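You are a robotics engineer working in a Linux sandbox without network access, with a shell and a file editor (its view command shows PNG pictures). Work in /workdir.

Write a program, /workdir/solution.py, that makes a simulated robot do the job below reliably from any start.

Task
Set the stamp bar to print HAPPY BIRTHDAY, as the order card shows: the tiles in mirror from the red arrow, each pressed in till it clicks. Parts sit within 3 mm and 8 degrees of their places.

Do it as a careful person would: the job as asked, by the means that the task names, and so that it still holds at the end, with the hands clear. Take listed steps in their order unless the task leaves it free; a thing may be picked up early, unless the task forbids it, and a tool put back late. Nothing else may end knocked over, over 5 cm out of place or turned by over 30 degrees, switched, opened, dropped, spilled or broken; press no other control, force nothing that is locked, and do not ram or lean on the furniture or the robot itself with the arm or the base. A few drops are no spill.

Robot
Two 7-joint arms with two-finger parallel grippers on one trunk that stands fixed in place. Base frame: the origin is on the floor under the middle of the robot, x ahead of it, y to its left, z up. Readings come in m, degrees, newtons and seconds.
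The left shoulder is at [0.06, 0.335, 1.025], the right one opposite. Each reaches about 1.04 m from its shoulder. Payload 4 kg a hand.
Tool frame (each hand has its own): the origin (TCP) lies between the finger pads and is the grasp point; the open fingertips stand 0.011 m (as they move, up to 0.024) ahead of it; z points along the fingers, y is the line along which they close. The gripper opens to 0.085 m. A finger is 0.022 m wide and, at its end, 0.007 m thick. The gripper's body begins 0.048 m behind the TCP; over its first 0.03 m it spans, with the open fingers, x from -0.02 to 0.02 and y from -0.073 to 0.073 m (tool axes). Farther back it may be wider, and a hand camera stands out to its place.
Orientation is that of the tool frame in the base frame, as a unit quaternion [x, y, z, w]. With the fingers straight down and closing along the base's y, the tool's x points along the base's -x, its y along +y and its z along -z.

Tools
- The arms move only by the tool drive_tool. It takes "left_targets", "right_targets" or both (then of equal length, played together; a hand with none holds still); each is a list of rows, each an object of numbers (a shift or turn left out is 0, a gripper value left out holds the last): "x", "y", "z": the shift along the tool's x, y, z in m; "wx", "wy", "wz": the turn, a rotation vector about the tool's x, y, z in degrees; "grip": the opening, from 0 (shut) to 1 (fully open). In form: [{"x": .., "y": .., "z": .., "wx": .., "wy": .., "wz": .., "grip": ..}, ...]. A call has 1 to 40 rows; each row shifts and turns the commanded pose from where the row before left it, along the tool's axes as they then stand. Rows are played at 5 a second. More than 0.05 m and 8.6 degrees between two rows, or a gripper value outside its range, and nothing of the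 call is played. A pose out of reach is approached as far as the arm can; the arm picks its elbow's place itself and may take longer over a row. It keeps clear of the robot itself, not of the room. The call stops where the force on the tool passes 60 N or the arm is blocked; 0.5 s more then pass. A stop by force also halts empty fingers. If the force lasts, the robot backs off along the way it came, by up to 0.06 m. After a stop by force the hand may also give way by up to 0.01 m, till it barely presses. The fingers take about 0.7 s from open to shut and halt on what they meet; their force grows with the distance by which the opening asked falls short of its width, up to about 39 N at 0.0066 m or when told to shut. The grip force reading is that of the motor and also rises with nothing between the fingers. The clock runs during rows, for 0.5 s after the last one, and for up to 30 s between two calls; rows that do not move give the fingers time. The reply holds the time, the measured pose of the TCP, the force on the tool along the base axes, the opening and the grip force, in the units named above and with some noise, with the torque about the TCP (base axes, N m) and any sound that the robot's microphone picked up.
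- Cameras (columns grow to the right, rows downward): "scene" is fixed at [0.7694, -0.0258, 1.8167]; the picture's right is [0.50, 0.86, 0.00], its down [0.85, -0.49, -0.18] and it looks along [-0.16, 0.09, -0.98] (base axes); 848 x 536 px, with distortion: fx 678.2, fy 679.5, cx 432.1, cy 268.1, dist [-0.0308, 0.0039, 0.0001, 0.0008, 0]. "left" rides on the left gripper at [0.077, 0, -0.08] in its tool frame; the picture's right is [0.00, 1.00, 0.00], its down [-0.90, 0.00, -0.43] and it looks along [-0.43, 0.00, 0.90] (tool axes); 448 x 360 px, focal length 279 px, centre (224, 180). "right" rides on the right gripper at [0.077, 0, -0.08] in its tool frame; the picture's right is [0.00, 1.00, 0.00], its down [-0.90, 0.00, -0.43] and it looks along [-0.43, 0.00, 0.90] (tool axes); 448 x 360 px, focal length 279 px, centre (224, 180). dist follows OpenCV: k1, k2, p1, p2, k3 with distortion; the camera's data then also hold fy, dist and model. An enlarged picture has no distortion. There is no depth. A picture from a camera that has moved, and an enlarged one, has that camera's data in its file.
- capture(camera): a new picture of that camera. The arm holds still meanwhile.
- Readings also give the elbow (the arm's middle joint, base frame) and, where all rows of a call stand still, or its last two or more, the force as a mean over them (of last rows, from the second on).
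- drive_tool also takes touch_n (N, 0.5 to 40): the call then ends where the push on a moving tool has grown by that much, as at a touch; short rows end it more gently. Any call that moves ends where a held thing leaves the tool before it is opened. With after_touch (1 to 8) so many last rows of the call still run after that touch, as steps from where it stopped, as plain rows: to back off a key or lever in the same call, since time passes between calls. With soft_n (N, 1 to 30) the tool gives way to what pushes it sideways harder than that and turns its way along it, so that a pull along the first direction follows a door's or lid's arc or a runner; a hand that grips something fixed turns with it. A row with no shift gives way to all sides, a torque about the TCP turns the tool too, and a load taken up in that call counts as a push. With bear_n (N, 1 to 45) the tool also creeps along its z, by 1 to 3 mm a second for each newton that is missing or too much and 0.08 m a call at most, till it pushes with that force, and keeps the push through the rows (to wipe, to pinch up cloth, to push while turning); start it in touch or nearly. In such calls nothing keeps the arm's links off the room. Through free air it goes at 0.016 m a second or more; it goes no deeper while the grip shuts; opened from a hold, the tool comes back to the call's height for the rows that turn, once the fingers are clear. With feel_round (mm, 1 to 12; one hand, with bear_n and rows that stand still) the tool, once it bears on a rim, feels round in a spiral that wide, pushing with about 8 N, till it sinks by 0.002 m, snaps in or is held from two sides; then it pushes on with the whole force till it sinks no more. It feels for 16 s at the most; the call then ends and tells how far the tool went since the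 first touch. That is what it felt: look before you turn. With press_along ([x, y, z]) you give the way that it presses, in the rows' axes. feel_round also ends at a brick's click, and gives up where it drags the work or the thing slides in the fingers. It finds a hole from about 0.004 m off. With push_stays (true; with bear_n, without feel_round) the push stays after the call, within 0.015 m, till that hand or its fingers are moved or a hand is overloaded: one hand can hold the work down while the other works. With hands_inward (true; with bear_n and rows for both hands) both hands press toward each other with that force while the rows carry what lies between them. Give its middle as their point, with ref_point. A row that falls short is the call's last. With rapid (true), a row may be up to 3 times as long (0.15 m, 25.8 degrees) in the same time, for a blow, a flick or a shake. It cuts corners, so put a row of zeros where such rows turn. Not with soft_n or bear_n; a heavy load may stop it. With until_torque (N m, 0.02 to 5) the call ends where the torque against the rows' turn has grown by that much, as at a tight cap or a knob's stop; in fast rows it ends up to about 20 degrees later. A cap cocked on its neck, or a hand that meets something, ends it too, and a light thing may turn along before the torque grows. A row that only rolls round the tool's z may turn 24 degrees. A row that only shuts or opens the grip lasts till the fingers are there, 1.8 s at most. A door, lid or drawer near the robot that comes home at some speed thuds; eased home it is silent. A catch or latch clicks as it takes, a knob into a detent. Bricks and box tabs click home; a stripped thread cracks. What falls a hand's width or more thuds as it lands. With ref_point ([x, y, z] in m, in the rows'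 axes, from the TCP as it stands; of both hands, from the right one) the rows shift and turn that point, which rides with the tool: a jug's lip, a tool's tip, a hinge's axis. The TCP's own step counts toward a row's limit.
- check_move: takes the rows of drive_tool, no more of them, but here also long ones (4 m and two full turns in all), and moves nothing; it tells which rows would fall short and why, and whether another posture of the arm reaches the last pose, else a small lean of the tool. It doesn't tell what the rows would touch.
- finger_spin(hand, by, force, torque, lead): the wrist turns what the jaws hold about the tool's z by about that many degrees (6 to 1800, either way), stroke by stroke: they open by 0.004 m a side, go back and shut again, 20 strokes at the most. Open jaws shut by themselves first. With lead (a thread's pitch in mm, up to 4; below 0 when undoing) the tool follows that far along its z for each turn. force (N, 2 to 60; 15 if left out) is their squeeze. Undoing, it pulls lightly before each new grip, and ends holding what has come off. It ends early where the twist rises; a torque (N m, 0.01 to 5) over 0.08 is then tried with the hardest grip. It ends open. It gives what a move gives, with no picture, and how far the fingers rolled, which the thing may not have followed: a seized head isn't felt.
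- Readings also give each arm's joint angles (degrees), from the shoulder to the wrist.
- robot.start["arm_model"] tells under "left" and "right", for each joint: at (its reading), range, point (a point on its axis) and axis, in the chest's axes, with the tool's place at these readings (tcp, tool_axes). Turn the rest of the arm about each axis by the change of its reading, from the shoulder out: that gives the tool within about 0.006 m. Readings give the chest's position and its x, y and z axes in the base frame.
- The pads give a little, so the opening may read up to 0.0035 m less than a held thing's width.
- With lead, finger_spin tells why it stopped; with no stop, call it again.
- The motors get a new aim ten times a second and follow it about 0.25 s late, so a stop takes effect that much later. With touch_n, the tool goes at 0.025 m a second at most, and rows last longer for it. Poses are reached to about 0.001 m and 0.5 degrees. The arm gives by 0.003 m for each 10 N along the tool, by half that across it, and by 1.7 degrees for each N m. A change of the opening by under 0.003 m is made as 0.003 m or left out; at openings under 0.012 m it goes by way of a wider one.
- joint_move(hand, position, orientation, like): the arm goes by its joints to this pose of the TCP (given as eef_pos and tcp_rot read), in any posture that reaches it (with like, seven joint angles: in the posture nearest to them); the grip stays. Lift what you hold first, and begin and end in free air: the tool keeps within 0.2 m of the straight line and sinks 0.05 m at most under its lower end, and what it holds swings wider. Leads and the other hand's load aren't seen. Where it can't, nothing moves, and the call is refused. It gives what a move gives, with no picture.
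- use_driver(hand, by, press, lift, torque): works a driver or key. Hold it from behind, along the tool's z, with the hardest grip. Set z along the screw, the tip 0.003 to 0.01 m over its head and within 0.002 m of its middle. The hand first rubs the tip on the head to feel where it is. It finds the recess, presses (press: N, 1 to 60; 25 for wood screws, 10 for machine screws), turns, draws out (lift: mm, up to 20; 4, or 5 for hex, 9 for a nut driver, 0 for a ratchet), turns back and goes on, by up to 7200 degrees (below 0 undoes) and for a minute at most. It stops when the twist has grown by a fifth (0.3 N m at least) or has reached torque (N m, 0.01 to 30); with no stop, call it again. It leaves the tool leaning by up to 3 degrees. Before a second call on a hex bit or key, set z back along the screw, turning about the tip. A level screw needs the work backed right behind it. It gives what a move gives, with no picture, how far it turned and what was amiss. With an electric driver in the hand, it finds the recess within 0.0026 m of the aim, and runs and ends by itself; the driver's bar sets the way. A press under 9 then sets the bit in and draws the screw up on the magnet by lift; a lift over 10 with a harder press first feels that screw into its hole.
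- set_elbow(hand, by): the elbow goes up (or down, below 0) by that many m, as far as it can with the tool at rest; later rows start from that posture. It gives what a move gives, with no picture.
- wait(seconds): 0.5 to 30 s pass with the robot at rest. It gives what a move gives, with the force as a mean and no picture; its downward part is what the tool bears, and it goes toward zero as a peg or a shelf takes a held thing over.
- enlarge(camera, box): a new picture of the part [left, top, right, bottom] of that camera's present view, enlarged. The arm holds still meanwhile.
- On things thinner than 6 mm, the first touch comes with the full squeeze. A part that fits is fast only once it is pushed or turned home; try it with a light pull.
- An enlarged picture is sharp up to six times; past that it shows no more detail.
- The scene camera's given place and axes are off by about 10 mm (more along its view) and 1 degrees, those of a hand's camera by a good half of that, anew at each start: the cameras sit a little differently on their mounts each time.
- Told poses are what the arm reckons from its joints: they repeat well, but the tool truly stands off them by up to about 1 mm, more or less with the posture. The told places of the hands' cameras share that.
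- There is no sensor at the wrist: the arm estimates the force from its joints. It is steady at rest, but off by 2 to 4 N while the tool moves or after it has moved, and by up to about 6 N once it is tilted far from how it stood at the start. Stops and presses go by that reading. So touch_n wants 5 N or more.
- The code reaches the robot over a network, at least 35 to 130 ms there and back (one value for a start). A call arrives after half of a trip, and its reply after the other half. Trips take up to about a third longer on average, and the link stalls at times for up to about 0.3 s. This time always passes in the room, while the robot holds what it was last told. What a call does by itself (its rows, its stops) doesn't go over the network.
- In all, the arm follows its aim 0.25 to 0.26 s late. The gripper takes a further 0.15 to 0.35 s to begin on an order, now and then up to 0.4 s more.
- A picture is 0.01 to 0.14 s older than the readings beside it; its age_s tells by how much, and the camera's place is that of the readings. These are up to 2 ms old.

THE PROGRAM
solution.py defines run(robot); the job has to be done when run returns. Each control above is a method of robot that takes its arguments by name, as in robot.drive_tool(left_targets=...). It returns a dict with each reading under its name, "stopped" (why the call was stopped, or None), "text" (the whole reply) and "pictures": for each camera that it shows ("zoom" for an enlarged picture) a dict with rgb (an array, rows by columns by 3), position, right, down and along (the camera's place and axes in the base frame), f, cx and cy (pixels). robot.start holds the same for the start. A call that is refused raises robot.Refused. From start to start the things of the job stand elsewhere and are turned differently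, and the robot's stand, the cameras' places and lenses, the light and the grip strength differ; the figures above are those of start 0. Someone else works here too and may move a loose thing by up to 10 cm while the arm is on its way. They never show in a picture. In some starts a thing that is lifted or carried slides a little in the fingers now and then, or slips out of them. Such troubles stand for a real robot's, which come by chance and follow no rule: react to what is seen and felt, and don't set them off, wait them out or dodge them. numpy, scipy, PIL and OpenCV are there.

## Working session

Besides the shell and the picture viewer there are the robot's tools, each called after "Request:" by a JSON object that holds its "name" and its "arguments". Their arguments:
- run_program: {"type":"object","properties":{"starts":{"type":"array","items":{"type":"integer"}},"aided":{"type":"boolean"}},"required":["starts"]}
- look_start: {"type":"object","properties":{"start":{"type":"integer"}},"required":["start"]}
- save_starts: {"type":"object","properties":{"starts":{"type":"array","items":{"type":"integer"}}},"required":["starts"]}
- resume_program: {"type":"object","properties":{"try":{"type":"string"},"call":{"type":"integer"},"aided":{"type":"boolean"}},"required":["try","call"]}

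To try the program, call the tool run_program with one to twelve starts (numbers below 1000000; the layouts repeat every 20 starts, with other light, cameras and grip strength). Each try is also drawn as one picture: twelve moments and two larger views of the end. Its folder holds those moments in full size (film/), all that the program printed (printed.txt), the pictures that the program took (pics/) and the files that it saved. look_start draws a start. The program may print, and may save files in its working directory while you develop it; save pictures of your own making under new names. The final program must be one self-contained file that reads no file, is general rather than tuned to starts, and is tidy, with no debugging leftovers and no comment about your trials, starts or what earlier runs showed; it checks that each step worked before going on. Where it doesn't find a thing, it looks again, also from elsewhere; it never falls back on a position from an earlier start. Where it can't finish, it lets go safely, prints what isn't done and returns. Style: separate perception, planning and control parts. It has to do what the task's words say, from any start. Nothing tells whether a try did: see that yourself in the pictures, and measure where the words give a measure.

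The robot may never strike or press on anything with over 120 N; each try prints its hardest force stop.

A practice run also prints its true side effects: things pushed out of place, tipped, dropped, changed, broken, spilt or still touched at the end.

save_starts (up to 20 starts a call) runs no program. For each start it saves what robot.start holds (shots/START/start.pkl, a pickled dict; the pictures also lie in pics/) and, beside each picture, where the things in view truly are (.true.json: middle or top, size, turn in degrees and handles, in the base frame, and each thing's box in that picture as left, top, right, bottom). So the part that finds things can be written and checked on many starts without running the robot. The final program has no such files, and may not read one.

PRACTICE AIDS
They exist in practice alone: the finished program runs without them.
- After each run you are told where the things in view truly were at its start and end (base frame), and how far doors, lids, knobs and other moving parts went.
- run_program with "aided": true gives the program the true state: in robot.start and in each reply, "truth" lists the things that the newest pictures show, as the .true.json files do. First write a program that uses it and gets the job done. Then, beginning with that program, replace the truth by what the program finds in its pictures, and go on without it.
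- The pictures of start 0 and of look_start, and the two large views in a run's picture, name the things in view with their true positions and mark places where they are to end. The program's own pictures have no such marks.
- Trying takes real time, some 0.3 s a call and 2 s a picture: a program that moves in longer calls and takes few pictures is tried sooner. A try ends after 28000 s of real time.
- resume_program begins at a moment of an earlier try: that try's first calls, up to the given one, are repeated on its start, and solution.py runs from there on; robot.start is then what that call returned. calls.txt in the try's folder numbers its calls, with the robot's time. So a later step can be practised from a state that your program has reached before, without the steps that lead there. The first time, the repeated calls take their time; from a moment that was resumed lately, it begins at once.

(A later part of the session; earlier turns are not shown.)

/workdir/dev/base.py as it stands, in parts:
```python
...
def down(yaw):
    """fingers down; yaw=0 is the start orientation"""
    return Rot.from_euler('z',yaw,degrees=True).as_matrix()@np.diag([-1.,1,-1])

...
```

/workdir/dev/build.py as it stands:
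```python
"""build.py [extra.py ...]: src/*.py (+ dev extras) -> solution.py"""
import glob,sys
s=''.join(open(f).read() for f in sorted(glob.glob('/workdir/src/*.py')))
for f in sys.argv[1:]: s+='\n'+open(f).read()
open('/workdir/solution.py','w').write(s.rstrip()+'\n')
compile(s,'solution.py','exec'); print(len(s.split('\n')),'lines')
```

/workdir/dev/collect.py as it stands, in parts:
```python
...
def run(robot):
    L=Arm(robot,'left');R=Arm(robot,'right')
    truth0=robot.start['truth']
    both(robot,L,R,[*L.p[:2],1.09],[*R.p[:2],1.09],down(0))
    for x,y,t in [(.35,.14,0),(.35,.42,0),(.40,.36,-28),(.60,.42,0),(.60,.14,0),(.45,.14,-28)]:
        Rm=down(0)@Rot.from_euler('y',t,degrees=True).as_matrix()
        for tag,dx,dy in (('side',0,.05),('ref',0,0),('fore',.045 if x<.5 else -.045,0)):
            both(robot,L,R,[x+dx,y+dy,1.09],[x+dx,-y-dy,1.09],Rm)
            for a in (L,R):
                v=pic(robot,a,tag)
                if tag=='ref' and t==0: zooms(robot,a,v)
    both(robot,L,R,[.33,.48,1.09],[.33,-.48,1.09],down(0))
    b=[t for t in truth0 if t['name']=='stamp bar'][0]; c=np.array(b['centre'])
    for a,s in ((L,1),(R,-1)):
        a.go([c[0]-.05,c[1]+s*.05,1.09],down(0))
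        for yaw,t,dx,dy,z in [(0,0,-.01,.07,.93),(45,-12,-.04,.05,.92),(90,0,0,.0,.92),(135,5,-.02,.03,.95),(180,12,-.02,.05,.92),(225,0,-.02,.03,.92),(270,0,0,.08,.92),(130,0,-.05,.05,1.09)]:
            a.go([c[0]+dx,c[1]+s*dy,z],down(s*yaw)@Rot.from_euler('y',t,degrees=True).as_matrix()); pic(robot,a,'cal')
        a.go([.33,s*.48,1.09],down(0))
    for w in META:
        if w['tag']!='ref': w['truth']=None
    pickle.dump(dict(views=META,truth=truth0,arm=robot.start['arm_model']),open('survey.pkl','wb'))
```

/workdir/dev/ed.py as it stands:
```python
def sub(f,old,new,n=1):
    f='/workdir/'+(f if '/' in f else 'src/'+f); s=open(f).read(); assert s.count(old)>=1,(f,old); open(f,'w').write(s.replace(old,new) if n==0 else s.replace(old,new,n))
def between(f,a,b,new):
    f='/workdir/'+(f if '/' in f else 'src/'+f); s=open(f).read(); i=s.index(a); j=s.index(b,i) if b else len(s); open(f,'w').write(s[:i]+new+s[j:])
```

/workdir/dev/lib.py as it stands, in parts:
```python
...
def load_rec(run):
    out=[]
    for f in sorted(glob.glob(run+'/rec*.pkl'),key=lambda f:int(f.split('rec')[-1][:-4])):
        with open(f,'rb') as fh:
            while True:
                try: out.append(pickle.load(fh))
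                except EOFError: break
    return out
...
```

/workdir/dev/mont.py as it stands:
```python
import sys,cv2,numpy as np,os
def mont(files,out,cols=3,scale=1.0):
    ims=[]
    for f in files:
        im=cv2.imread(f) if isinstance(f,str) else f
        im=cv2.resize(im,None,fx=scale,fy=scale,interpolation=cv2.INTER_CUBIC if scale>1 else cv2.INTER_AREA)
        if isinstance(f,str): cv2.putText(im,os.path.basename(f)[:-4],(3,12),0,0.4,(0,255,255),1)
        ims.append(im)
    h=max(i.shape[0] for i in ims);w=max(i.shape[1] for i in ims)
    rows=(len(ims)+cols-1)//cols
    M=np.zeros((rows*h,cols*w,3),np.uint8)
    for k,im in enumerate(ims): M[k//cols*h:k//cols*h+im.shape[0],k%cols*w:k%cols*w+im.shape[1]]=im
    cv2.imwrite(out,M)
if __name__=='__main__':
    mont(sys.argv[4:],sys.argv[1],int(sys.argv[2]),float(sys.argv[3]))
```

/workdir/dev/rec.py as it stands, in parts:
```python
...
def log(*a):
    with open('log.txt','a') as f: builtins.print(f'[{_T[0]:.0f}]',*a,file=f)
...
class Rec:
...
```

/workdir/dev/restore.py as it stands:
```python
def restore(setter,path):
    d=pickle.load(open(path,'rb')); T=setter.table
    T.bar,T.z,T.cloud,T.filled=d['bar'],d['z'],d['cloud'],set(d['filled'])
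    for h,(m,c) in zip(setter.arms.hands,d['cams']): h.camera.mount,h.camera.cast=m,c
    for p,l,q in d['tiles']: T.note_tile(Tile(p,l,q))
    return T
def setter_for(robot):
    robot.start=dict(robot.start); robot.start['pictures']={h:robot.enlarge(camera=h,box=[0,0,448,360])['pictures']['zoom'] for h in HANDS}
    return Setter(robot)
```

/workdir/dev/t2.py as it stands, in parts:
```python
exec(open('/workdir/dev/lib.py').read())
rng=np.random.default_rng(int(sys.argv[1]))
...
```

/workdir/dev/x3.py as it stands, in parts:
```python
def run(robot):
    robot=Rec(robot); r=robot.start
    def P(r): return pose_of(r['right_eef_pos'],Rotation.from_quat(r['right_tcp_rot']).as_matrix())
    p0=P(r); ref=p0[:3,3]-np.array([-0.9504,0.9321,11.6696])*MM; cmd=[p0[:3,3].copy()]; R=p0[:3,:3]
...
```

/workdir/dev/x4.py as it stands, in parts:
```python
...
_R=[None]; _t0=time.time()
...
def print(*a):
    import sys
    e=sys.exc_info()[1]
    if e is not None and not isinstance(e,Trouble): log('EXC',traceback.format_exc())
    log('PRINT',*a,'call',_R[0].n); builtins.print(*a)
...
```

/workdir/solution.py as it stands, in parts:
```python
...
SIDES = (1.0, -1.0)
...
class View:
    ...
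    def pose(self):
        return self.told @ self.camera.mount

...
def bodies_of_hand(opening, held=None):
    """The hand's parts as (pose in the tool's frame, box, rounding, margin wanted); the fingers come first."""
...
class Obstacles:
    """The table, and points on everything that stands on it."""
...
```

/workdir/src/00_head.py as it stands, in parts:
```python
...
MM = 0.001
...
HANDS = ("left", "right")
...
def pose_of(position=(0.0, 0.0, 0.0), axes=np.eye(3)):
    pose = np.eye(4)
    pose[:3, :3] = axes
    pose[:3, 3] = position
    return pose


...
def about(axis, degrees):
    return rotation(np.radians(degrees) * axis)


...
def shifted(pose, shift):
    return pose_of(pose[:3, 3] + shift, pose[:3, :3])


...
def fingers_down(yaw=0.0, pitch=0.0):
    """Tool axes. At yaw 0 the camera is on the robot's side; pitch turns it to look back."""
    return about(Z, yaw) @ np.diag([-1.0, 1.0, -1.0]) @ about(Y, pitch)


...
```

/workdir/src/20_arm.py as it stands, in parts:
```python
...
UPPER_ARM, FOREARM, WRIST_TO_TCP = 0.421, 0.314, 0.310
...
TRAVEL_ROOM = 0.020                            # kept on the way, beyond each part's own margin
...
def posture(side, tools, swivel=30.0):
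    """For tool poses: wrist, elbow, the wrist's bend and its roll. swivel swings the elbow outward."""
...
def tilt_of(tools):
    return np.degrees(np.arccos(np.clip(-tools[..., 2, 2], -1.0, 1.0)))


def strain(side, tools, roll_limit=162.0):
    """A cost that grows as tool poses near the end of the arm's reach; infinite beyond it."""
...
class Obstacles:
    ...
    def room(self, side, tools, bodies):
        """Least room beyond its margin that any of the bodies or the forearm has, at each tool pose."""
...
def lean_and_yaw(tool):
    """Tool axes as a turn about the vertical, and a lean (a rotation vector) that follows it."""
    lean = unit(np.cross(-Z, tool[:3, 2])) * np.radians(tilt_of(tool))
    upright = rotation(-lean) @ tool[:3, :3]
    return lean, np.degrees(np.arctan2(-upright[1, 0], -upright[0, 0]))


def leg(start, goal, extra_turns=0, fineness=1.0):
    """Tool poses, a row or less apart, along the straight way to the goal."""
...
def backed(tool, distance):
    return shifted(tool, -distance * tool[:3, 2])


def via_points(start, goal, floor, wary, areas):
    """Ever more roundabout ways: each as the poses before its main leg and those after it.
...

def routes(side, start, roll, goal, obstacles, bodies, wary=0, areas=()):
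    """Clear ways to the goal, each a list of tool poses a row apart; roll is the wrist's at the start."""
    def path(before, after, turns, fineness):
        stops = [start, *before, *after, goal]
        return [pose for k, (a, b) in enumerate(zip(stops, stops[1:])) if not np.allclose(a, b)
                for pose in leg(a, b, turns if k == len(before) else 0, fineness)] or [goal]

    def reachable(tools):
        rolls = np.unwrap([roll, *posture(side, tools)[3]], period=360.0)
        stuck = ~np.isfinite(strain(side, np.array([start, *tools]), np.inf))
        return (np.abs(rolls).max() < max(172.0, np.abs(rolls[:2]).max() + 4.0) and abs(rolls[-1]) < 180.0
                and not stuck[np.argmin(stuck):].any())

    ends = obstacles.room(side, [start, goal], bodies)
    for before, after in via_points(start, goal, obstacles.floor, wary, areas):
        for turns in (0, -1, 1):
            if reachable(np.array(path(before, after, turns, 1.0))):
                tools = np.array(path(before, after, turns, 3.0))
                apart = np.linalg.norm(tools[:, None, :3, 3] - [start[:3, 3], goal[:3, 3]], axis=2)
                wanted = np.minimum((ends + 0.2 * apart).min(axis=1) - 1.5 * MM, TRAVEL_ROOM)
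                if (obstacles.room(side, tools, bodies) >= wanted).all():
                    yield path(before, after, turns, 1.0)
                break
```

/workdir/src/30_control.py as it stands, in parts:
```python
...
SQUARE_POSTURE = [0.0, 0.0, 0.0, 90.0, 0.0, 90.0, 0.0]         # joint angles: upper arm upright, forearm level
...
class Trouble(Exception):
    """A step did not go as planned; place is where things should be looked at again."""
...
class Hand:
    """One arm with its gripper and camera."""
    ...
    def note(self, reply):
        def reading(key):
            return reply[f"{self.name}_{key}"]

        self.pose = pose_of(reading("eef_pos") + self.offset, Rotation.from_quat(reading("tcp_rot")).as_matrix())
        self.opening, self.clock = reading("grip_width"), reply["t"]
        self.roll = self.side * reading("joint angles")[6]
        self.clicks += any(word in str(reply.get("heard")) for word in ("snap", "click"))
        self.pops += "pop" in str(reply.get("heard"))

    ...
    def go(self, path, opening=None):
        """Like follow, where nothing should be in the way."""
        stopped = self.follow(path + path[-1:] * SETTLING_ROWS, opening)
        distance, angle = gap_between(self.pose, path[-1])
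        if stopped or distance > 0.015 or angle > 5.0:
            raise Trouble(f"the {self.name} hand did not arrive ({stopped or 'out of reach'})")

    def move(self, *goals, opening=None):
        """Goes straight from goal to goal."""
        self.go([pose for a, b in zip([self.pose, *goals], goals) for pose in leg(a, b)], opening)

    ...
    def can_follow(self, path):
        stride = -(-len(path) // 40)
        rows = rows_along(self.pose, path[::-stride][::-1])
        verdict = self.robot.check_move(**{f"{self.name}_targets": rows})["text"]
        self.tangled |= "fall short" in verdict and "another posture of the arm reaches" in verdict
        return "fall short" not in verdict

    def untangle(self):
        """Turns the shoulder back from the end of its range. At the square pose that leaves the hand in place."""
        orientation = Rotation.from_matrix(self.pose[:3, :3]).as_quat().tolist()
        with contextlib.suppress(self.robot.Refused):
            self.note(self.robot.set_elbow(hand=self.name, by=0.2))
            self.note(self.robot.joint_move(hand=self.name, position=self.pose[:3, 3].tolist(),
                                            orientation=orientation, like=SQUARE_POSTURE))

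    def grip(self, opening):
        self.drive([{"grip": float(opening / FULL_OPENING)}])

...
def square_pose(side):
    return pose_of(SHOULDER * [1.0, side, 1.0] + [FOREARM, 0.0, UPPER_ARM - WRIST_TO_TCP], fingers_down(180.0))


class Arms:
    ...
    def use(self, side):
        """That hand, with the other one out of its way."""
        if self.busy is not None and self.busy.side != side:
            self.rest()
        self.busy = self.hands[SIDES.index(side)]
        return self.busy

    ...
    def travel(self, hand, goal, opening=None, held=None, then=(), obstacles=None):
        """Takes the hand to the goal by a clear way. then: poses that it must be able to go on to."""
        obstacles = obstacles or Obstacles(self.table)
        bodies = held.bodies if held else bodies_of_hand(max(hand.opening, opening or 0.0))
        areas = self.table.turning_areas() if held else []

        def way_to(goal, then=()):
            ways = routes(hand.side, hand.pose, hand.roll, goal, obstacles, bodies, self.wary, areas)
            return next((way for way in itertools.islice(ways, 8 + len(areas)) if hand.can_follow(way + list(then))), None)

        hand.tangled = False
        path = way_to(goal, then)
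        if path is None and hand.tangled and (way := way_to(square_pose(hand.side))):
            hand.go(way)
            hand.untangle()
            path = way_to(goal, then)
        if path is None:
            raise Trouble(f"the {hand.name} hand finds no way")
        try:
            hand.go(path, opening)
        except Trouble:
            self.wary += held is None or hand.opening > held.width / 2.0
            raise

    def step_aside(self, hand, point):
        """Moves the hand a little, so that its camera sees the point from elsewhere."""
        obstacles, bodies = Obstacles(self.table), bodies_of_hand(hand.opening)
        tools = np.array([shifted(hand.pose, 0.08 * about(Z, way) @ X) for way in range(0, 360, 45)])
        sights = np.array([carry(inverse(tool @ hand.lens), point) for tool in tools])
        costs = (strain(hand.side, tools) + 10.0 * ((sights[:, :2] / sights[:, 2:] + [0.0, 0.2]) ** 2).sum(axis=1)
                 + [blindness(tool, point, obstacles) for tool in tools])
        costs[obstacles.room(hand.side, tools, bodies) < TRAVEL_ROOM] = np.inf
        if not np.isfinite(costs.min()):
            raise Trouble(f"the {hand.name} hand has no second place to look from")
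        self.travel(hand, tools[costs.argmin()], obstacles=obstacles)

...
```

```bash
cd /workdir; cat > dev/t.py <<'E'
exec(open('/workdir/dev/lib.py').read())
rec=load_rec('runs/023_start46')
for n in [*range(520,537),*range(563,590),*range(815,830)]:
    name,kw,r=rec[n]
    if name=='check_move': print(n,name,r['text'][:100].replace('\n',' '))
    elif 'right_eef_pos' in r:
        p=pose_of(r['right_eef_pos'],Rotation.from_quat(r['right_tcp_rot']).as_matrix())
        print(n,name,np.round(p[:3,3],3),round(float(tilt_of(p))),r['right_joint angles'],np.round(posture(-1,p)[2:],0),r.get('right_grip_width'),r['t'])
    elif name!='enlarge': print(n,name,r)
for j in rec[0][2]['arm_model']['right']['joints'] if 'joints' in rec[0][2]['arm_model']['right'] else [rec[0][2]['arm_model']['right']]: print(j)
E
python dev/t.py; sed -n 436,446p runs/023_start46/log.txt | cut -c1-200
```

```text
520 drive_tool [ 0.565 -0.015  0.846] 0 [59.9, 62.8, 67.5, 69.8, -56.1, 81.0, -91.2] [ 69. 145.] 0.0355 955.3
522 check_move every row is in reach
523 drive_tool [0.518 0.129 0.81 ] 51 [83.2, 66.0, 61.4, 115.6, -141.2, 53.0, 107.8] [ 40. 133.] 0.0355 973.3
525 check_move right hand would fall short: row 24, 25, 26, 27 (row 24: joint 5, 7 at its end (1 is at the shoulder
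526 check_move right hand would fall short: row 25, 26 (row 25: joint 5, 7 at its end (1 is at the shoulder); short
527 check_move right hand would fall short: row 25, 26, 27, 28 (row 25: joint 5, 7 at its end (1 is at the shoulder
528 check_move every row is in reach
529 drive_tool [0.568 0.017 0.936] 9 [18.0, 44.4, -31.9, 67.9, -156.7, -65.1, -122.1] [ 67. -53.] 0.0355 984.6
530 drive_tool [0.592 0.125 0.814] 50 [33.2, 50.8, -7.5, 103.4, -175.2, 24.0, -174.9] [ 29. 126.] 0.0355 989.5
532 drive_tool [0.6   0.133 0.803] 50 [32.5, 52.9, -8.3, 100.5, -174.2, 22.7, -174.9] [ 27. 125.] 0.0355 1002.4
533 drive_tool [0.613 0.146 0.788] 50 [32.9, 55.8, -8.2, 96.6, -174.3, 21.6, -174.8] [ 26. 125.] 0.0355 1003.9
534 drive_tool [0.613 0.146 0.789] 50 [32.8, 55.8, -8.3, 96.5, -174.3, 21.5, -174.8] [ 26. 125.] 0.0269 1005.2
535 drive_tool [0.599 0.13  0.818] 50 [31.9, 51.0, -8.8, 101.0, -174.4, 21.2, -174.7] [ 26. 123.] 0.0269 1006.2
536 check_move every row is in reach
563 check_move right hand would fall short: row 19, 20, 21, 22, 23, 24, 25, 26, 27 (row 19: joint 6, 7 at its end (
564 check_move right hand would fall short: row 17, 18, 19, 20, 21, 22, 23, 24, 25 (row 17: joint 6, 7 at its end (
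565 check_move right hand would fall short: row 19, 20, 21, 22, 23, 24, 25, 26, 27 (row 19: joint 6, 7 at its end (
566 check_move every row is in reach
567 drive_tool [ 0.376 -0.336  1.137] 0 [-55.9, 43.8, -118.2, 88.2, -139.7, -110.5, 125.8] [94. 23.] 0.0355 1080.2
568 set_elbow [ 0.376 -0.335  1.136] 0 [-73.1, 10.4, -84.0, 88.0, -169.8, -91.1, 169.3] [94. 24.] 0.0355 1082.6
569 check_move every row is in reach
570 drive_tool [0.41  0.159 0.826] 29 [28.4, 74.3, -56.0, 42.5, -153.7, -89.8, -69.9] [  88. -119.] 0.0355 1090.1
572 drive_tool [0.408 0.161 0.816] 29 [28.5, 75.0, -55.8, 43.0, -153.4, -88.6, -69.9] [  87. -119.] 0.0355 1094.1
573 drive_tool [0.397 0.163 0.794] 29 [27.9, 75.8, -55.6, 46.9, -153.0, -84.5, -71.2] [  83. -119.] 0.0355 1095.6
574 drive_tool [0.397 0.163 0.794] 29 [27.9, 75.8, -55.6, 46.9, -153.0, -84.6, -71.2] [  83. -119.] 0.0269 1096.8
575 drive_tool [0.409 0.161 0.829] 29 [28.3, 74.1, -56.2, 42.7, -153.7, -89.7, -70.5] [  88. -119.] 0.0269 1097.7
576 check_move right hand would fall short: row 21, 22 (row 21: joint 7 at its end (1 is at the shoulder); short by
577 check_move right hand would fall short: row 35, 36 (row 35: joint 7 at its end (1 is at the shoulder); short by
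578 check_move right hand would fall short: row 37, 38, 39 (row 37: joint 7 at its end (1 is at the shoulder); shor
579 check_move right hand would fall short: row 20, 21, 22, 23 (row 20: joint 6, 7 at its end (1 is at the shoulder
580 check_move right hand would fall short: row 17, 18, 19, 20, 21, 22 (row 17: joint 6, 7 at its end (1 is at the 
581 check_move right hand would fall short: row 35, 36 (row 35: joint 7 at its end (1 is at the shoulder); short by
582 check_move right hand would fall short: row 36, 37 (row 36: joint 7 at its end (1 is at the shoulder); short by
583 check_move right hand would fall short: row 35, 36 (row 35: joint 7 at its end (1 is at the shoulder); short by
584 check_move right hand would fall short: row 36, 37, 38 (row 36: joint 7 at its end (1 is at the shoulder); shor
585 check_move right hand would fall short: row 18, 19, 20, 21, 22 (row 18: joint 7 at its end (1 is at the shoulde
586 check_move right hand would fall short: row 17, 18, 19, 20, 21 (row 17: joint 7 at its end (1 is at the shoulde
587 check_move right hand would fall short: row 35, 36 (row 35: joint 7 at its end (1 is at the shoulder); short by
588 check_move right hand would fall short: row 37, 38 (row 37: joint 7 at its end (1 is at the shoulder); short by
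589 check_move right hand would fall short: row 19, 20, 21 (row 19: joint 7 at its end (1 is at the shoulder); shor
815 check_move right hand would fall short: row 12, 13, 14, 15 (row 12: joint 5, 7 at its end (1 is at the shoulder
816 check_move right hand would fall short: row 9, 10, 11 (row 9: joint 5, 7 at its end (1 is at the shoulder); sho
817 check_move right hand would fall short: row 9, 10, 11 (row 9: joint 5, 7 at its end (1 is at the shoulder); sho
818 check_move right hand would fall short: row 10, 11, 12 (row 10: joint 5, 7 at its end (1 is at the shoulder); s
819 check_move right hand would fall short: row 11, 12, 13 (row 11: joint 5, 7 at its end (1 is at the shoulder); s
820 check_move right hand would fall short: row 11, 12, 13 (row 11: joint 5, 7 at its end (1 is at the shoulder); s
821 check_move right hand would fall short: row 13, 14, 15 (row 13: joint 5, 7 at its end (1 is at the shoulder); s
822 check_move right hand would fall short: row 14, 15, 16 (row 14: joint 5, 7 at its end (1 is at the shoulder); s
823 check_move right hand would fall short: row 15, 16, 17 (row 15: joint 5, 7 at its end (1 is at the shoulder); s
824 check_move right hand would fall short: row 23, 24, 25, 26, 27, 28, 29, 30 (row 23: joint 7 at its end (1 is at
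825 check_move right hand would fall short: row 23, 24, 25, 26, 27, 28, 29, 30 (row 23: joint 7 at its end (1 is at
826 check_move every row is in reach
827 drive_tool [0.499 0.026 0.87 ] 0 [14.5, 54.4, -52.4, 73.9, -137.3, -71.7, -44.5] [  68. -142.] 0.0288 1328.8
829 check_move right hand would fall short: row 17, 18, 19, 20, 21, 22, 23, 24 (row 17: joint 7 at its end (1 is at
{'at': [119.48, -38.81, 76.45, 92.68, 37.8, 96.25, 138.19], 'range': [[-175.0, 175.0], [-126.0, 126.0], [-175.0, 175.0], [2.0, 145.0], [-175.0, 175.0], [-117.0, 117.0], [-175.0, 175.0]], 'point': [[0.06, -0.33, -0.1284], [0.0647, -0.3274, 0.0], [0.1351, -0.439, 0.1639], [0.1963, -0.5503, 0.3318], [0.3471, -0.4088, 0.3586], [0.4255, -0.3386, 0.3703], [0.4256, -0.3383, 0.2029]], 'axis': [[0.0, 0.0, 1.0], [-0.8705, -0.4921, 0.0], [-0.3084, 0.5456, -0.7793], [-0.5767, 0.5442, 0.6093], [-0.7413, -0.6621, -0.1103], [-0.6662, 0.7458, 0.0001], [-0.001, -0.001, 1.0]], 'slides': [False, False, False, False, False, False, False], 'tcp': [0.4257, -0.3381, 0.0608], 'tool_axes': [[-1.0, 0.0006, -0.001], [0.0006, 1.0, 0.001], [0.001, 0.001, -1.0]]}
[1321]   # 819 right hand would fall short: row 11, 12, 13 (row 11: joint 5, 7 at its end (1 is at the shoulder); short by 0.029 m and 6.0 degrees; another posture of the arm reaches the last pose)
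[1321]   # 820 right hand would fall short: row 11, 12, 13 (row 11: joint 5, 7 at its end (1 is at the shoulder); short by 0.028 m and 6.0 degrees; another posture of the arm reaches the last pose)
[1321]   # 821 right hand would fall short: row 13, 14, 15 (row 13: joint 5, 7 at its end (1 is at the shoulder); short by 0.026 m and 6.0 degrees; another posture of the arm reaches the last pose)
[1321]   # 822 right hand would fall short: row 14, 15, 16 (row 14: joint 5, 7 at its end (1 is at the shoulder); short by 0.023 m and 6.0 degrees; another posture of the arm reaches the last pose)
[1321]   # 823 right hand would fall short: row 15, 16, 17 (row 15: joint 5, 7 at its end (1 is at the shoulder); short by 0.023 m and 6.0 degrees; another posture of the arm reaches the last pose)
[1321] PRINT slot 12 (D): the right hand finds no way call 823
[1321] ADVANCE 11 D call 823
[1321]  plan D:1.10[0.445 0.003 0.773]y113t0 side -1 cost 11.2 PARK [ 0.608 -0.288] [ 0.   0.  14.5] p0 w20 tilt 0/0 cpu 0.9
[1321]   # 824 right hand would fall short: row 23, 24, 25, 26, 27, 28, 29, 30 (row 23: joint 7 at its end (1 is at the shoulder); short by 0.002 m and 15.0 degrees; another posture of the arm reaches
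[1321]   # 825 right hand would fall short: row 23, 24, 25, 26, 27, 28, 29, 30 (row 23: joint 7 at its end (1 is at the shoulder); short by 0.002 m and 15.0 degrees; another posture of the arm reaches
[1329]   # 829 right hand would fall short: row 17, 18, 19, 20, 21, 22, 23, 24 (row 17: joint 7 at its end (1 is at the shoulder); short by 0.002 m and 13.0 degrees; another posture of the arm reaches
```

```bash
cd /workdir; cat dev/restore.py dev/rec.py; cat > dev/t.py <<'E'
exec(open('/workdir/dev/lib.py').read())
for run in sorted(glob.glob('runs/0[12][0-9]_*')):
    if not glob.glob(run+'/rec*.pkl'): continue
    rec=load_rec(run); J={h:np.array([r[h+'_joint angles'] for _,_,r in rec if h+'_joint angles' in r]) for h in HANDS}
    bad=sum(n=='check_move' and 'fall short' in r['text'] for n,_,r in rec)
    print(run[5:],len(rec),'bad',bad,'jm',sum(n=='joint_move' for n,_,_ in rec),'se',sum(n=='set_elbow' for n,_,_ in rec),*[f'| {h[0]} flip {(j[:,5]<0).sum()} j5>90 {(abs(j[:,4])>90).sum()} max j1 {abs(j[:,0]).max():.0f} j3 {abs(j[:,2]).max():.0f} j5 {abs(j[:,4]).max():.0f} min j6 {j[:,5].min():.0f}' for h,j in J.items()])
E
python dev/t.py
```

```text
def restore(setter,path):
    d=pickle.load(open(path,'rb')); T=setter.table
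    T.bar,T.z,T.cloud,T.filled=d['bar'],d['z'],d['cloud'],set(d['filled'])
    for h,(m,c) in zip(setter.arms.hands,d['cams']): h.camera.mount,h.camera.cast=m,c
    for p,l,q in d['tiles']: T.note_tile(Tile(p,l,q))
    return T
def setter_for(robot):
    robot.start=dict(robot.start); robot.start['pictures']={h:robot.enlarge(camera=h,box=[0,0,448,360])['pictures']['zoom'] for h in HANDS}
    return Setter(robot)
# ---- dev recorder
import pickle, time, builtins, traceback
_T=[0.0]
def log(*a):
    with open('log.txt','a') as f: builtins.print(f'[{_T[0]:.0f}]',*a,file=f)
np.set_printoptions(precision=4,suppress=True,linewidth=170)
class _Late(BaseException): pass
class Rec:
    def __init__(s,robot):
        s._r=robot; s.start=robot.start; s.Refused=robot.Refused; s.n=0; s.truth=robot.start.get('truth')
        s._save('start',{},robot.start)
    def _save(s,name,kw,r):
        r=dict(r); r['pictures']={k:{**v,'rgb':cv2.imencode('.png',np.asarray(v['rgb']))[1]} for k,v in (r.get('pictures') or {}).items() if k!='scene'}
        with open(f'rec{s.n//150}.pkl','ab') as f: pickle.dump((name,kw,r),f)
    def __getattr__(s,name):
        def call(**kw):
            r=getattr(s._r,name)(**kw); s.n+=1; s._save(name,kw,r); _T[0]=r.get('t',_T[0])
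            if time.time()-_t0>4200: raise _Late()
            if name=='drive_tool':
                extra=[l[:150] for l in r['text'].split('\n') if not l.startswith(('left_','right_','chest','t:','truth','left joints','right joints'))]
                extra=[l.split(':')[0]+' touch' if 'changed by as much' in l else l for l in extra]
                if extra: log('  #',s.n,kw.get('touch_n',''),extra)
            if name=='check_move' and 'fall short' in r['text']: log('  #',s.n,r['text'][:200])
            return r
        return call
018_start18 137 bad 0 jm 0 se 0 | l flip 0 j5>90 0 max j1 102 j3 107 j5 70 min j6 47 | r flip 0 j5>90 0 max j1 53 j3 60 j5 56 min j6 46
018_start19 813 bad 0 jm 0 se 0 | l flip 6 j5>90 0 max j1 104 j3 102 j5 89 min j6 -57 | r flip 0 j5>90 17 max j1 168 j3 134 j5 121 min j6 41
018_start20 558 bad 0 jm 0 se 0 | l flip 0 j5>90 0 max j1 104 j3 95 j5 59 min j6 25 | r flip 0 j5>90 0 max j1 168 j3 127 j5 66 min j6 36
018_start21 508 bad 0 jm 0 se 0 | l flip 0 j5>90 0 max j1 103 j3 92 j5 89 min j6 26 | r flip 0 j5>90 0 max j1 167 j3 127 j5 66 min j6 42
018_start26 557 bad 0 jm 0 se 0 | l flip 0 j5>90 0 max j1 91 j3 50 j5 52 min j6 28 | r flip 0 j5>90 0 max j1 76 j3 50 j5 62 min j6 26
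018_start30 668 bad 0 jm 0 se 0 | l flip 0 j5>90 0 max j1 102 j3 100 j5 63 min j6 26 | r flip 0 j5>90 0 max j1 75 j3 64 j5 56 min j6 4
019_start18 495 bad 0 jm 0 se 0 | l flip 11 j5>90 0 max j1 80 j3 65 j5 60 min j6 -21 | r flip 0 j5>90 0 max j1 67 j3 58 j5 54 min j6 22
019_start24 526 bad 8 jm 1 se 1 | l flip 0 j5>90 0 max j1 137 j3 134 j5 68 min j6 36 | r flip 0 j5>90 0 max j1 58 j3 81 j5 51 min j6 25
019_start25 523 bad 0 jm 0 se 0 | l flip 0 j5>90 0 max j1 98 j3 80 j5 64 min j6 28 | r flip 6 j5>90 0 max j1 165 j3 149 j5 63 min j6 -40
019_start29 672 bad 0 jm 0 se 0 | l flip 6 j5>90 0 max j1 104 j3 81 j5 75 min j6 -18 | r flip 21 j5>90 16 max j1 171 j3 174 j5 176 min j6 -84
019_start35 946 bad 0 jm 0 se 0 | l flip 0 j5>90 0 max j1 107 j3 89 j5 65 min j6 7 | r flip 0 j5>90 0 max j1 165 j3 142 j5 76 min j6 36
019_start38 526 bad 0 jm 0 se 0 | l flip 10 j5>90 0 max j1 97 j3 75 j5 68 min j6 -21 | r flip 0 j5>90 0 max j1 166 j3 162 j5 72 min j6 31
020_start31 571 bad 0 jm 0 se 0 | l flip 0 j5>90 0 max j1 84 j3 70 j5 62 min j6 12 | r flip 0 j5>90 0 max j1 69 j3 74 j5 56 min j6 24
020_start32 635 bad 0 jm 0 se 0 | l flip 0 j5>90 0 max j1 71 j3 61 j5 89 min j6 32 | r flip 0 j5>90 0 max j1 166 j3 144 j5 74 min j6 28
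020_start33 1206 bad 0 jm 0 se 0 | l flip 0 j5>90 7 max j1 91 j3 76 j5 102 min j6 25 | r flip 0 j5>90 5 max j1 101 j3 117 j5 156 min j6 36
020_start35 594 bad 3 jm 0 se 0 | l flip 0 j5>90 0 max j1 106 j3 87 j5 65 min j6 27 | r flip 0 j5>90 7 max j1 166 j3 173 j5 121 min j6 18
021_start34 582 bad 0 jm 0 se 0 | l flip 6 j5>90 0 max j1 86 j3 69 j5 66 min j6 -21 | r flip 0 j5>90 0 max j1 72 j3 68 j5 51 min j6 38
021_start36 1611 bad 0 jm 0 se 0 | l flip 0 j5>90 0 max j1 171 j3 159 j5 53 min j6 18 | r flip 0 j5>90 0 max j1 169 j3 155 j5 77 min j6 24
021_start37 1476 bad 0 jm 0 se 0 | l flip 0 j5>90 0 max j1 160 j3 155 j5 54 min j6 34 | r flip 0 j5>90 0 max j1 66 j3 62 j5 54 min j6 6
021_start39 658 bad 0 jm 0 se 0 | l flip 0 j5>90 11 max j1 94 j3 124 j5 141 min j6 40 | r flip 0 j5>90 0 max j1 167 j3 157 j5 66 min j6 36
022_start36 564 bad 0 jm 0 se 0 | l flip 0 j5>90 0 max j1 171 j3 159 j5 65 min j6 25 | r flip 0 j5>90 0 max j1 168 j3 156 j5 81 min j6 25
022_start37 615 bad 8 jm 1 se 1 | l flip 0 j5>90 2 max j1 170 j3 158 j5 94 min j6 34 | r flip 0 j5>90 0 max j1 61 j3 63 j5 55 min j6 28
022_start40 769 bad 0 jm 0 se 0 | l flip 0 j5>90 0 max j1 83 j3 81 j5 70 min j6 40 | r flip 0 j5>90 0 max j1 167 j3 168 j5 64 min j6 39
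022_start41 729 bad 0 jm 0 se 0 | l flip 0 j5>90 0 max j1 84 j3 81 j5 87 min j6 9 | r flip 0 j5>90 0 max j1 169 j3 158 j5 52 min j6 25
023_start42 486 bad 0 jm 0 se 0 | l flip 0 j5>90 0 max j1 168 j3 154 j5 61 min j6 31 | r flip 0 j5>90 0 max j1 94 j3 72 j5 64 min j6 34
023_start43 566 bad 0 jm 0 se 0 | l flip 26 j5>90 20 max j1 106 j3 120 j5 146 min j6 -108 | r flip 0 j5>90 0 max j1 107 j3 88 j5 68 min j6 36
023_start44 516 bad 0 jm 0 se 0 | l flip 0 j5>90 0 max j1 63 j3 72 j5 70 min j6 32 | r flip 0 j5>90 0 max j1 55 j3 75 j5 48 min j6 27
023_start45 525 bad 0 jm 0 se 0 | l flip 0 j5>90 0 max j1 71 j3 76 j5 61 min j6 28 | r flip 0 j5>90 0 max j1 166 j3 150 j5 73 min j6 26
023_start46 1044 bad 304 jm 0 se 6 | l flip 0 j5>90 0 max j1 102 j3 79 j5 66 min j6 36 | r flip 113 j5>90 120 max j1 120 j3 119 j5 175 min j6 -111
023_start47 600 bad 0 jm 0 se 0 | l flip 5 j5>90 0 max j1 70 j3 69 j5 66 min j6 -67 | r flip 0 j5>90 0 max j1 78 j3 72 j5 50 min j6 22
023_start48 620 bad 0 jm 0 se 0 | l flip 0 j5>90 0 max j1 93 j3 73 j5 54 min j6 13 | r flip 0 j5>90 2 max j1 104 j3 81 j5 94 min j6 23
023_start49 624 bad 0 jm 0 se 0 | l flip 11 j5>90 0 max j1 78 j3 60 j5 71 min j6 -37 | r flip 0 j5>90 6 max j1 166 j3 174 j5 104 min j6 42
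```

```bash
cd /workdir; cp -r src /tmp/src_023; cat > dev/e.py <<'E'
exec(open('/workdir/dev/ed.py').read())
s=open('src/20_arm.py').read()
s=s[:s.index('def routes(')]+'''def way_through(stops, extra_turns=(), fineness=1.0):
    """Tool poses along straight legs from stop to stop; extra_turns are those of the first legs."""
    legs = zip(stops, stops[1:], itertools.chain(extra_turns, itertools.repeat(0)))
    return [pose for a, b, turns in legs if not np.allclose(a, b) for pose in leg(a, b, turns, fineness)] or stops[-1:]


def is_clear(side, stops, extra_turns, obstacles, bodies):
    """Whether a way has room all along; near its ends, only about as much is asked as these have themselves."""
    tools = np.array([stops[0], *way_through(stops, extra_turns, 3.0)])
    rooms = obstacles.room(side, tools, bodies)
    apart = np.linalg.norm(tools[:, None, :3, 3] - tools[[0, -1], :3, 3], axis=2)
    return (rooms >= np.minimum((rooms[[0, -1]] + 0.2 * apart).min(axis=1) - 1.5 * MM, TRAVEL_ROOM)).all()


def routes(side, start, roll, goal, obstacles, bodies, wary=0, areas=()):
    """Clear ways to the goal, each a list of tool poses a row apart; roll is the wrist's at the start."""
    def reachable(tools):
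        rolls = np.unwrap([roll, *posture(side, tools)[3]], period=360.0)
        stuck = ~np.isfinite(strain(side, np.array([start, *tools]), np.inf))
        return (np.abs(rolls).max() < max(172.0, np.abs(rolls[:2]).max() + 4.0) and abs(rolls[-1]) < 180.0
                and not stuck[np.argmin(stuck):].any())

    for before, after in via_points(start, goal, obstacles.floor, wary, areas):
        stops = [start, *before, *after, goal]
        for turns in (0, -1, 1):
            extra_turns = [0] * len(before) + [turns]
            way = way_through(stops, extra_turns)
            if reachable(np.array(way)):
                if is_clear(side, stops, extra_turns, obstacles, bodies):
                    yield way
                break


def ways_out(side, start, place, obstacles, bodies):
    """Clear ways up to a place that end with the fingers down. They roll this way and that, to suit any posture."""
    chance = np.random.default_rng(0)
    for attempt in range(300):
        free = backed(start, chance.uniform(0.0, 0.1))
        raised = shifted(free, chance.uniform([-0.08, -0.08, 0.0], [0.04, 0.08, 0.2]))
        first, second = chance.uniform(-170.0, 170.0, 2) * min(attempt / 4.0, 1.0)
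        rolled = raised @ pose_of(np.zeros(3), about(Z, first))
        stops = [start, free, raised, rolled, pose_of(place, fingers_down(lean_and_yaw(rolled)[1] + second))]
        if is_clear(side, stops, (), obstacles, bodies):
            yield way_through(stops)


'''
open('src/20_arm.py','w').write(s)
sub('30_control.py','''        self.roll = self.side * reading("joint angles")[6]
''','''        self.joints = list(reading("joint angles"))
        self.roll = self.side * self.joints[6]
''')
sub('30_control.py','''        self.go([pose for a, b in zip([self.pose, *goals], goals) for pose in leg(a, b)], opening)''','''        self.go(way_through([self.pose, *goals]), opening)''')
between('30_control.py','    def untangle(self):','    def grip(self','''    def wrist_oddities(self):
        """Whether the wrist is twisted far about the forearm, and whether it is bent backward."""
        return abs(self.joints[4]) > 90.0, self.joints[5] < 0.0

    def untangle(self):
        """From over the square pose's place, takes every joint to the middle of its range.

        A twisted wrist is turned while it is straight, for then the hand does not swing.
        """
        def straightened(tool):
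            wrist = backed(tool, WRIST_TO_TCP)[:3, 3]
            return pose_of(wrist + WRIST_TO_TCP * X, about(Y, -90.0) @ tool[:3, :3])

        square = square_pose(self.side)
        with contextlib.suppress(self.robot.Refused):
            self.note(self.robot.set_elbow(hand=self.name, by=0.2))
            if any(self.wrist_oddities()):
                self.go_by_joints(straightened(self.pose), [*self.joints[:5], 0.0, self.joints[6]])
                self.go_by_joints(straightened(square), [*SQUARE_POSTURE[:5], 0.0, 0.0])
            self.go_by_joints(square, SQUARE_POSTURE)

    def go_by_joints(self, tool, like):
        self.note(self.robot.joint_move(hand=self.name, position=tool[:3, 3].tolist(), like=like,
                                        orientation=Rotation.from_matrix(tool[:3, :3]).as_quat().tolist()))

''')
E
python dev/e.py; cat dev/ed.py; grep -n "^X\|^Y\|^Z\|X, Y" src/00_head.py; grep -n "def about" -A4 src/00_head.py;  grep -n "def fingers_down" -A4 src/00_head.py; grep -n "def pose_of" -A6 src/00_head.py; sed -n '/def untangle/,/def grip/p' src/30_control.py | tail -8
```

```text
def sub(f,old,new,n=1):
    f='/workdir/'+(f if '/' in f else 'src/'+f); s=open(f).read(); assert s.count(old)>=1,(f,old); open(f,'w').write(s.replace(old,new) if n==0 else s.replace(old,new,n))
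def between(f,a,b,new):
    f='/workdir/'+(f if '/' in f else 'src/'+f); s=open(f).read(); i=s.index(a); j=s.index(b,i) if b else len(s); open(f,'w').write(s[:i]+new+s[j:])
29:X, Y, Z = np.eye(3)
109:def about(axis, degrees):
110-    return rotation(np.radians(degrees) * axis)
111-
112-
113-def inverse(pose):
141:def fingers_down(yaw=0.0, pitch=0.0):
142-    """Tool axes. At yaw 0 the camera is on the robot's side; pitch turns it to look back."""
143-    return about(Z, yaw) @ np.diag([-1.0, 1.0, -1.0]) @ about(Y, pitch)
144-
145-
93:def pose_of(position=(0.0, 0.0, 0.0), axes=np.eye(3)):
94-    pose = np.eye(4)
95-    pose[:3, :3] = axes
96-    pose[:3, 3] = position
97-    return pose
98-
99-
                self.go_by_joints(straightened(square), [*SQUARE_POSTURE[:5], 0.0, 0.0])
            self.go_by_joints(square, SQUARE_POSTURE)

    def go_by_joints(self, tool, like):
        self.note(self.robot.joint_move(hand=self.name, position=tool[:3, 3].tolist(), like=like,
                                        orientation=Rotation.from_matrix(tool[:3, :3]).as_quat().tolist()))

    def grip(self, opening):
```

```bash
cd /workdir; cat > dev/e.py <<'E'
exec(open('/workdir/dev/ed.py').read())
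between('30_control.py','        def way_to(goal, then=()):','        if path is None:\n            raise Trouble(f"the {hand.name} hand finds no way")','''        def find_way():
            ways = itertools.islice(routes(hand.side, hand.pose, hand.roll, goal, obstacles, bodies, self.wary, areas),
                                    8 + len(areas))
            return next((way for way in ways if hand.can_follow(way + list(then))), None)

        hand.tangled = any(hand.wrist_oddities())
        path = None if all(hand.wrist_oddities()) and not held else find_way()
        if path is None and hand.tangled:
            self.untangle(hand, obstacles, bodies)
            path = find_way()
''')
sub('30_control.py','''    def step_aside(self''','''    def untangle(self, hand, obstacles, bodies):
        """Takes the hand up to where the arm can safely change its posture, and does so."""
        ways = ways_out(hand.side, hand.pose, square_pose(hand.side)[:3, 3], obstacles, bodies)
        if way := next(filter(hand.can_follow, itertools.islice(ways, 60)), None):
            hand.go(way)
            hand.untangle()

    def step_aside(self''')
E
python dev/e.py
cat > dev/x7.py <<'E'
# ---- escape experiment
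_f=Hand.go_by_joints
def _gbj(h,tool,like):
    try: _f(h,tool,like); log('  joint_move ->',h.joints,h.pose[:3,3],h.clock)
    except Exception as e: log('  joint_move REFUSED',e); raise
Hand.go_by_joints=_gbj
def run(robot):
    robot=_R[0]=Rec(robot); s=setter_for(robot)
    try:
        T=restore(s,'/workdir/runs/023_start46/state542.pkl'); A=s.arms; h=A.busy=A.hands[1]
        def trial():
            O,B=Obstacles(T),bodies_of_hand(h.opening); c=time.process_time()
            ways=list(itertools.islice(ways_out(h.side,h.pose,square_pose(h.side)[:3,3],O,B),20)); c=time.process_time()-c
            log('TRIAL',h.name,h.joints,''.join('.+'[h.can_follow(w)] for w in ways),'cpu',round(c,1))
            A.untangle(h,O,B); log('AFTER',h.joints,h.clock)
        trial()
        rng=np.random.default_rng(1); n=0
        for k in range(400):
            if n>=9: break
            h=A.use(SIDES[n//5==0])
            tool=pose_of([rng.uniform(.45,.7),h.side*rng.uniform(-.15,.35),.87],about(about(Z,rng.uniform(-60,60))@Y,-rng.uniform(40,58))@fingers_down(rng.uniform(0,360)))
            if not np.isfinite(strain(h.side,tool)) or Obstacles(T).room(h.side,tool,bodies_of_hand(h.opening))[0]<.02: continue
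            try: A.travel(h,tool)
            except Trouble as e: log('no',e); continue
            log('AT',tool[:3,3],h.joints)
            if any(h.wrist_oddities()): n+=1; trial()
    except Exception: log(traceback.format_exc())
E
python dev/build.py dev/rec.py dev/x4.py dev/restore.py dev/x7.py; python -c "import ast;ast.parse(open('solution.py').read())"; sed -n 540,546p runs/023_start46/calls.txt | cut -c1-150
```

```text
2889 lines
540 1014.2 s drive_tool
541 1015.4 s drive_tool
542 1016.5 s drive_tool
543 1034.3 s check_move
544 1034.5 s check_move
545 1034.7 s check_move
546 1034.8 s check_move
```

Request:
{"name": "resume_program", "arguments": {"try": "023_start46", "call": 542}}

```text
start 46: the program ran to its end; ended at 1316 s after 278 calls; force stops 0; side effects: none; picture: runs/024_start46/film.png
truly, at the start (base frame, m): stamp bar middle [0.563, -0.072, 0.769], turned -93.0 degrees; stamp tile middle [0.626, 0.16, 0.771], turned 46.0 degrees; stamp tile middle [0.384, 0.165, 0.771], turned -10.0 degrees; stamp tile middle [0.439, -0.156, 0.773], turned 71.0 degrees; stamp tile middle [0.487, -0.178, 0.773], turned -150.0 degrees; stamp tile middle [0.439, -0.099, 0.773], turned 131.0 degrees; stamp tile middle [0.417, -0.226, 0.771], turned 33.0 degrees; stamp tile middle [0.488, 0.009, 0.773], turned 100.0 degrees; stamp tile middle [0.438, 0.345, 0.771], turned 169.0 degrees; stamp tile middle [0.6, -0.487, 0.771], turned -80.0 degrees; stamp tile middle [0.577, -0.449, 0.773], turned 42.0 degrees; stamp tile middle [0.425, 0.113, 0.772], turned 112.0 degrees; stamp tile middle [0.445, 0.003, 0.773], turned 113.0 degrees; stamp tile middle [0.634, 0.031, 0.771], turned -151.0 degrees; stamp tile middle [0.503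, -0.07, 0.772], turned -98.0 degrees; stamp tile middle [0.442, 0.163, 0.777], turned -90.0 degrees
truly, at the end (base frame, m): stamp bar middle [0.562, -0.072, 0.769], turned -93.0 degrees; stamp tile middle [0.607, -0.288, 0.771], turned 30.0 degrees; stamp tile middle [0.384, 0.165, 0.771], turned -10.0 degrees; stamp tile middle [0.559, -0.147, 0.783], turned -93.0 degrees; stamp tile middle [0.558, -0.169, 0.783], turned -93.0 degrees; stamp tile middle [0.439, -0.099, 0.773], turned 131.0 degrees; stamp tile middle [0.561, -0.104, 0.783], turned -93.0 degrees; stamp tile middle [0.562, -0.082, 0.783], turned -93.0 degrees; stamp tile middle [0.562, -0.061, 0.783], turned -93.0 degrees; stamp tile middle [0.563, -0.039, 0.783], turned -93.0 degrees; stamp tile middle [0.564, -0.018, 0.783], turned -93.0 degrees; stamp tile middle [0.556, -0.212, 0.783], turned -93.0 degrees; stamp tile middle [0.445, 0.003, 0.773], turned 113.0 degrees; stamp tile middle [0.557, -0.19, 0.783], turned -92.0 degrees; stamp tile middle [0.56, -0.126, 0.783], turned -93.0 degrees; stamp tile middle [0.48, -0.416, 0.777], turned -87.0 degrees
truly, parts that move: spray bottle trigger turns from 0 (shut) to 20 (open) degrees: -0 at the start, -0 to -0 on the way, -0 at the end; turntable plate turns from 0 (shut) to 360 (open) degrees: -0 at the start, -0 to -0 on the way, -0 at the end
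```

```bash
cd /workdir; grep -v "would fall" runs/024_start46/log.txt | cut -c1-170
```

```text
[0] TRIAL right [-39.9, 49.4, -28.8, 131.1, -144.7, 32.9, -159.5] +.+.....+.+..+ cpu 8.2
[1040]   joint_move -> [-55.5, 3.0, -56.6, 87.9, -124.4, -1.2, -57.4] [ 0.6867 -0.3364  1.4463] 1040.5
[1047]   joint_move -> [-47.6, 1.7, -47.4, 88.7, -26.7, 0.2, 27.9] [ 0.6839 -0.3352  1.4463] 1046.8
[1052]   joint_move -> [-39.1, 1.1, -38.4, 89.1, 0.7, 90.0, 0.7] [ 0.3735 -0.3348  1.1362] 1052.1
[1052]  UNTANGLE 22
[1052] AFTER [-39.1, 1.1, -38.4, 89.1, 0.7, 90.0, 0.7] 1052.1
[1058] AT [0.6376 0.0098 0.87  ] [31.7, 51.5, -25.2, 100.8, 111.9, 58.5, 30.5]
[1058] TRIAL right [31.7, 51.5, -25.2, 100.8, 111.9, 58.5, 30.5] +++++++.+.+...++++++ cpu 0.5
[1075]   joint_move -> [-24.2, 0.6, -23.5, 89.4, 0.5, 90.1, 0.8] [ 0.3739 -0.3348  1.1363] 1074.8
[1075]  UNTANGLE 48
[1075] AFTER [-24.2, 0.6, -23.5, 89.4, 0.5, 90.1, 0.8] 1074.8
[1080] AT [ 0.6312 -0.1206  0.87  ] [20.5, 46.6, -28.9, 95.7, 81.8, 58.9, 72.3]
[1085] AT [0.579  0.0921 0.87  ] [26.9, 52.7, -39.9, 104.6, 119.9, 58.0, -103.3]
[1085] TRIAL right [26.9, 52.7, -39.9, 104.6, 119.9, 58.0, -103.3] ++++++++++++++.+++.+ cpu 0.4
[1098]   joint_move -> [-22.5, 0.7, -21.6, 89.4, 0.3, 90.1, 1.1] [ 0.3739 -0.3349  1.1359] 1098.4
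[1098]  UNTANGLE 76
[1098] AFTER [-22.5, 0.7, -21.6, 89.4, 0.3, 90.1, 1.1] 1098.4
[1103] AT [ 0.6103 -0.2763  0.87  ] [6.2, 31.7, 5.8, 126.8, 21.9, -24.5, 95.7]
[1103] TRIAL right [6.2, 31.7, 5.8, 126.8, 21.9, -24.5, 95.7] ++++++++++++++++++++ cpu 0.4
[1119]   joint_move -> [-61.5, 2.7, -62.0, 88.8, 153.5, 0.3, -29.0] [ 0.6828 -0.3363  1.446 ] 1119.0
[1128]   joint_move -> [-46.2, 1.6, -46.3, 88.8, 84.0, 0.1, -82.7] [ 0.6836 -0.3345  1.4462] 1128.0
[1133]   joint_move -> [-27.7, 0.7, -26.8, 89.4, 0.3, 90.0, 0.7] [ 0.3739 -0.3351  1.1364] 1133.3
[1133]  UNTANGLE 104
[1133] AFTER [-27.7, 0.7, -26.8, 89.4, 0.3, 90.0, 0.7] 1133.3
[1138] AT [ 0.5774 -0.1054  0.87  ] [18.9, 31.9, -0.7, 122.8, 24.0, -17.9, 70.4]
[1138] TRIAL right [18.9, 31.9, -0.7, 122.8, 24.0, -17.9, 70.4] ++++++++++++++++++++ cpu 0.4
[1152]   joint_move -> [-18.9, 0.4, -17.7, 89.6, 0.0, 89.9, 1.1] [ 0.3739 -0.3347  1.1359] 1152.2
[1152]  UNTANGLE 130
[1152] AFTER [-18.9, 0.4, -17.7, 89.6, 0.0, 89.9, 1.1] 1152.2
[1160] AT [ 0.6208 -0.2435  0.87  ] [18.1, 46.3, -22.5, 109.1, 95.1, 64.6, 140.0]
[1160] TRIAL right [18.1, 46.3, -22.5, 109.1, 95.1, 64.6, 140.0] .++.+++.+......++.++ cpu 0.4
[1178]   joint_move -> [-25.6, 0.7, -24.7, 89.4, 0.3, 90.0, 0.8] [ 0.3741 -0.3348  1.136 ] 1178.4
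[1178]  UNTANGLE 157
[1178] AFTER [-25.6, 0.7, -24.7, 89.4, 0.3, 90.0, 0.8] 1178.4
[1184] AT [0.4704 0.2776 0.87  ] [40.7, 39.1, -6.3, 130.5, 84.9, 60.2, -114.4]
[1193] AT [ 0.5185 -0.1465  0.87  ] [53.8, 60.4, -29.1, 72.3, 82.1, 80.0, 129.8]
[1195] AT [ 0.5205 -0.0424  0.87  ] [47.6, 51.9, -26.4, 95.7, 87.0, 73.8, 70.1]
[1202] AT [0.4876 0.0911 0.87  ] [50.6, 45.1, -8.7, 96.6, 56.8, 69.5, -126.1]
[1210] AT [ 0.6151 -0.0272  0.87  ] [33.8, 60.7, -38.9, 68.7, 79.7, 81.4, 152.4]
[1216] AT [ 0.6228 -0.0607  0.87  ] [20.9, 50.0, -38.4, 91.6, 91.1, 44.0, -25.4]
[1216] TRIAL left [20.9, 50.0, -38.4, 91.6, 91.1, 44.0, -25.4] ++++++++.+++++++++.. cpu 0.4
[1228]   joint_move -> [-24.5, 0.6, -23.5, 89.5, 0.2, 89.9, 1.2] [0.3739 0.3344 1.1359] 1228.2
[1228]  UNTANGLE 195
[1228] AFTER [-24.5, 0.6, -23.5, 89.5, 0.2, 89.9, 1.2] 1228.2
[1238] AT [ 0.5142 -0.1134  0.87  ] [47.9, 41.7, -8.2, 115.7, 139.4, 37.4, 103.6]
[1238] TRIAL left [47.9, 41.7, -8.2, 115.7, 139.4, 37.4, 103.6] +.+++..+..+++++..+.. cpu 0.3
[1252]   joint_move -> [50.2, -2.2, 50.1, 91.4, 154.1, 0.1, 136.7] [0.6825 0.3364 1.4463] 1251.6
[1261]   joint_move -> [42.0, -1.4, 42.2, 91.2, 10.8, -0.3, -9.8] [0.6839 0.3348 1.4458] 1260.7
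[1266]   joint_move -> [37.3, -1.4, 37.5, 91.1, 1.0, 89.9, 0.1] [0.3737 0.3347 1.1361] 1266.0
[1266]  UNTANGLE 224
[1266] AFTER [37.3, -1.4, 37.5, 91.1, 1.0, 89.9, 0.1] 1266.0
[1271] AT [0.4822 0.0381 0.87  ] [94.7, 49.6, 59.7, 133.9, 6.9, -23.8, -53.3]
[1271] TRIAL left [94.7, 49.6, 59.7, 133.9, 6.9, -23.8, -53.3] ++.+++++.+++++++++.. cpu 0.3
[1290]   joint_move -> [-53.2, 2.5, -54.0, 88.1, -121.1, -0.7, 139.0] [0.6854 0.3346 1.4476] 1289.5
[1296]   joint_move -> [-52.0, 2.0, -52.2, 88.7, -127.5, 0.0, 129.3] [0.6836 0.3347 1.4466] 1296.5
[1304]   joint_move -> [-23.0, 0.4, -21.8, 89.6, -0.1, 89.8, 1.1] [0.3734 0.3348 1.1365] 1303.7
[1304]  UNTANGLE 252
[1304] AFTER [-23.0, 0.4, -21.8, 89.6, -0.1, 89.8, 1.1] 1303.7
[1307] AT [0.5966 0.2698 0.87  ] [19.3, 35.9, -8.6, 119.7, 101.0, 40.8, -97.8]
[1307] TRIAL left [19.3, 35.9, -8.6, 119.7, 101.0, 40.8, -97.8] +++++++++++++.++++++ cpu 0.5
[1316]   joint_move -> [-8.4, 0.0, -7.3, 90.1, 0.1, 89.8, 1.0] [0.3738 0.3347 1.1358] 1315.6
[1316]  UNTANGLE 278
[1316] AFTER [-8.4, 0.0, -7.3, 90.1, 0.1, 89.8, 1.0] 1315.6
```

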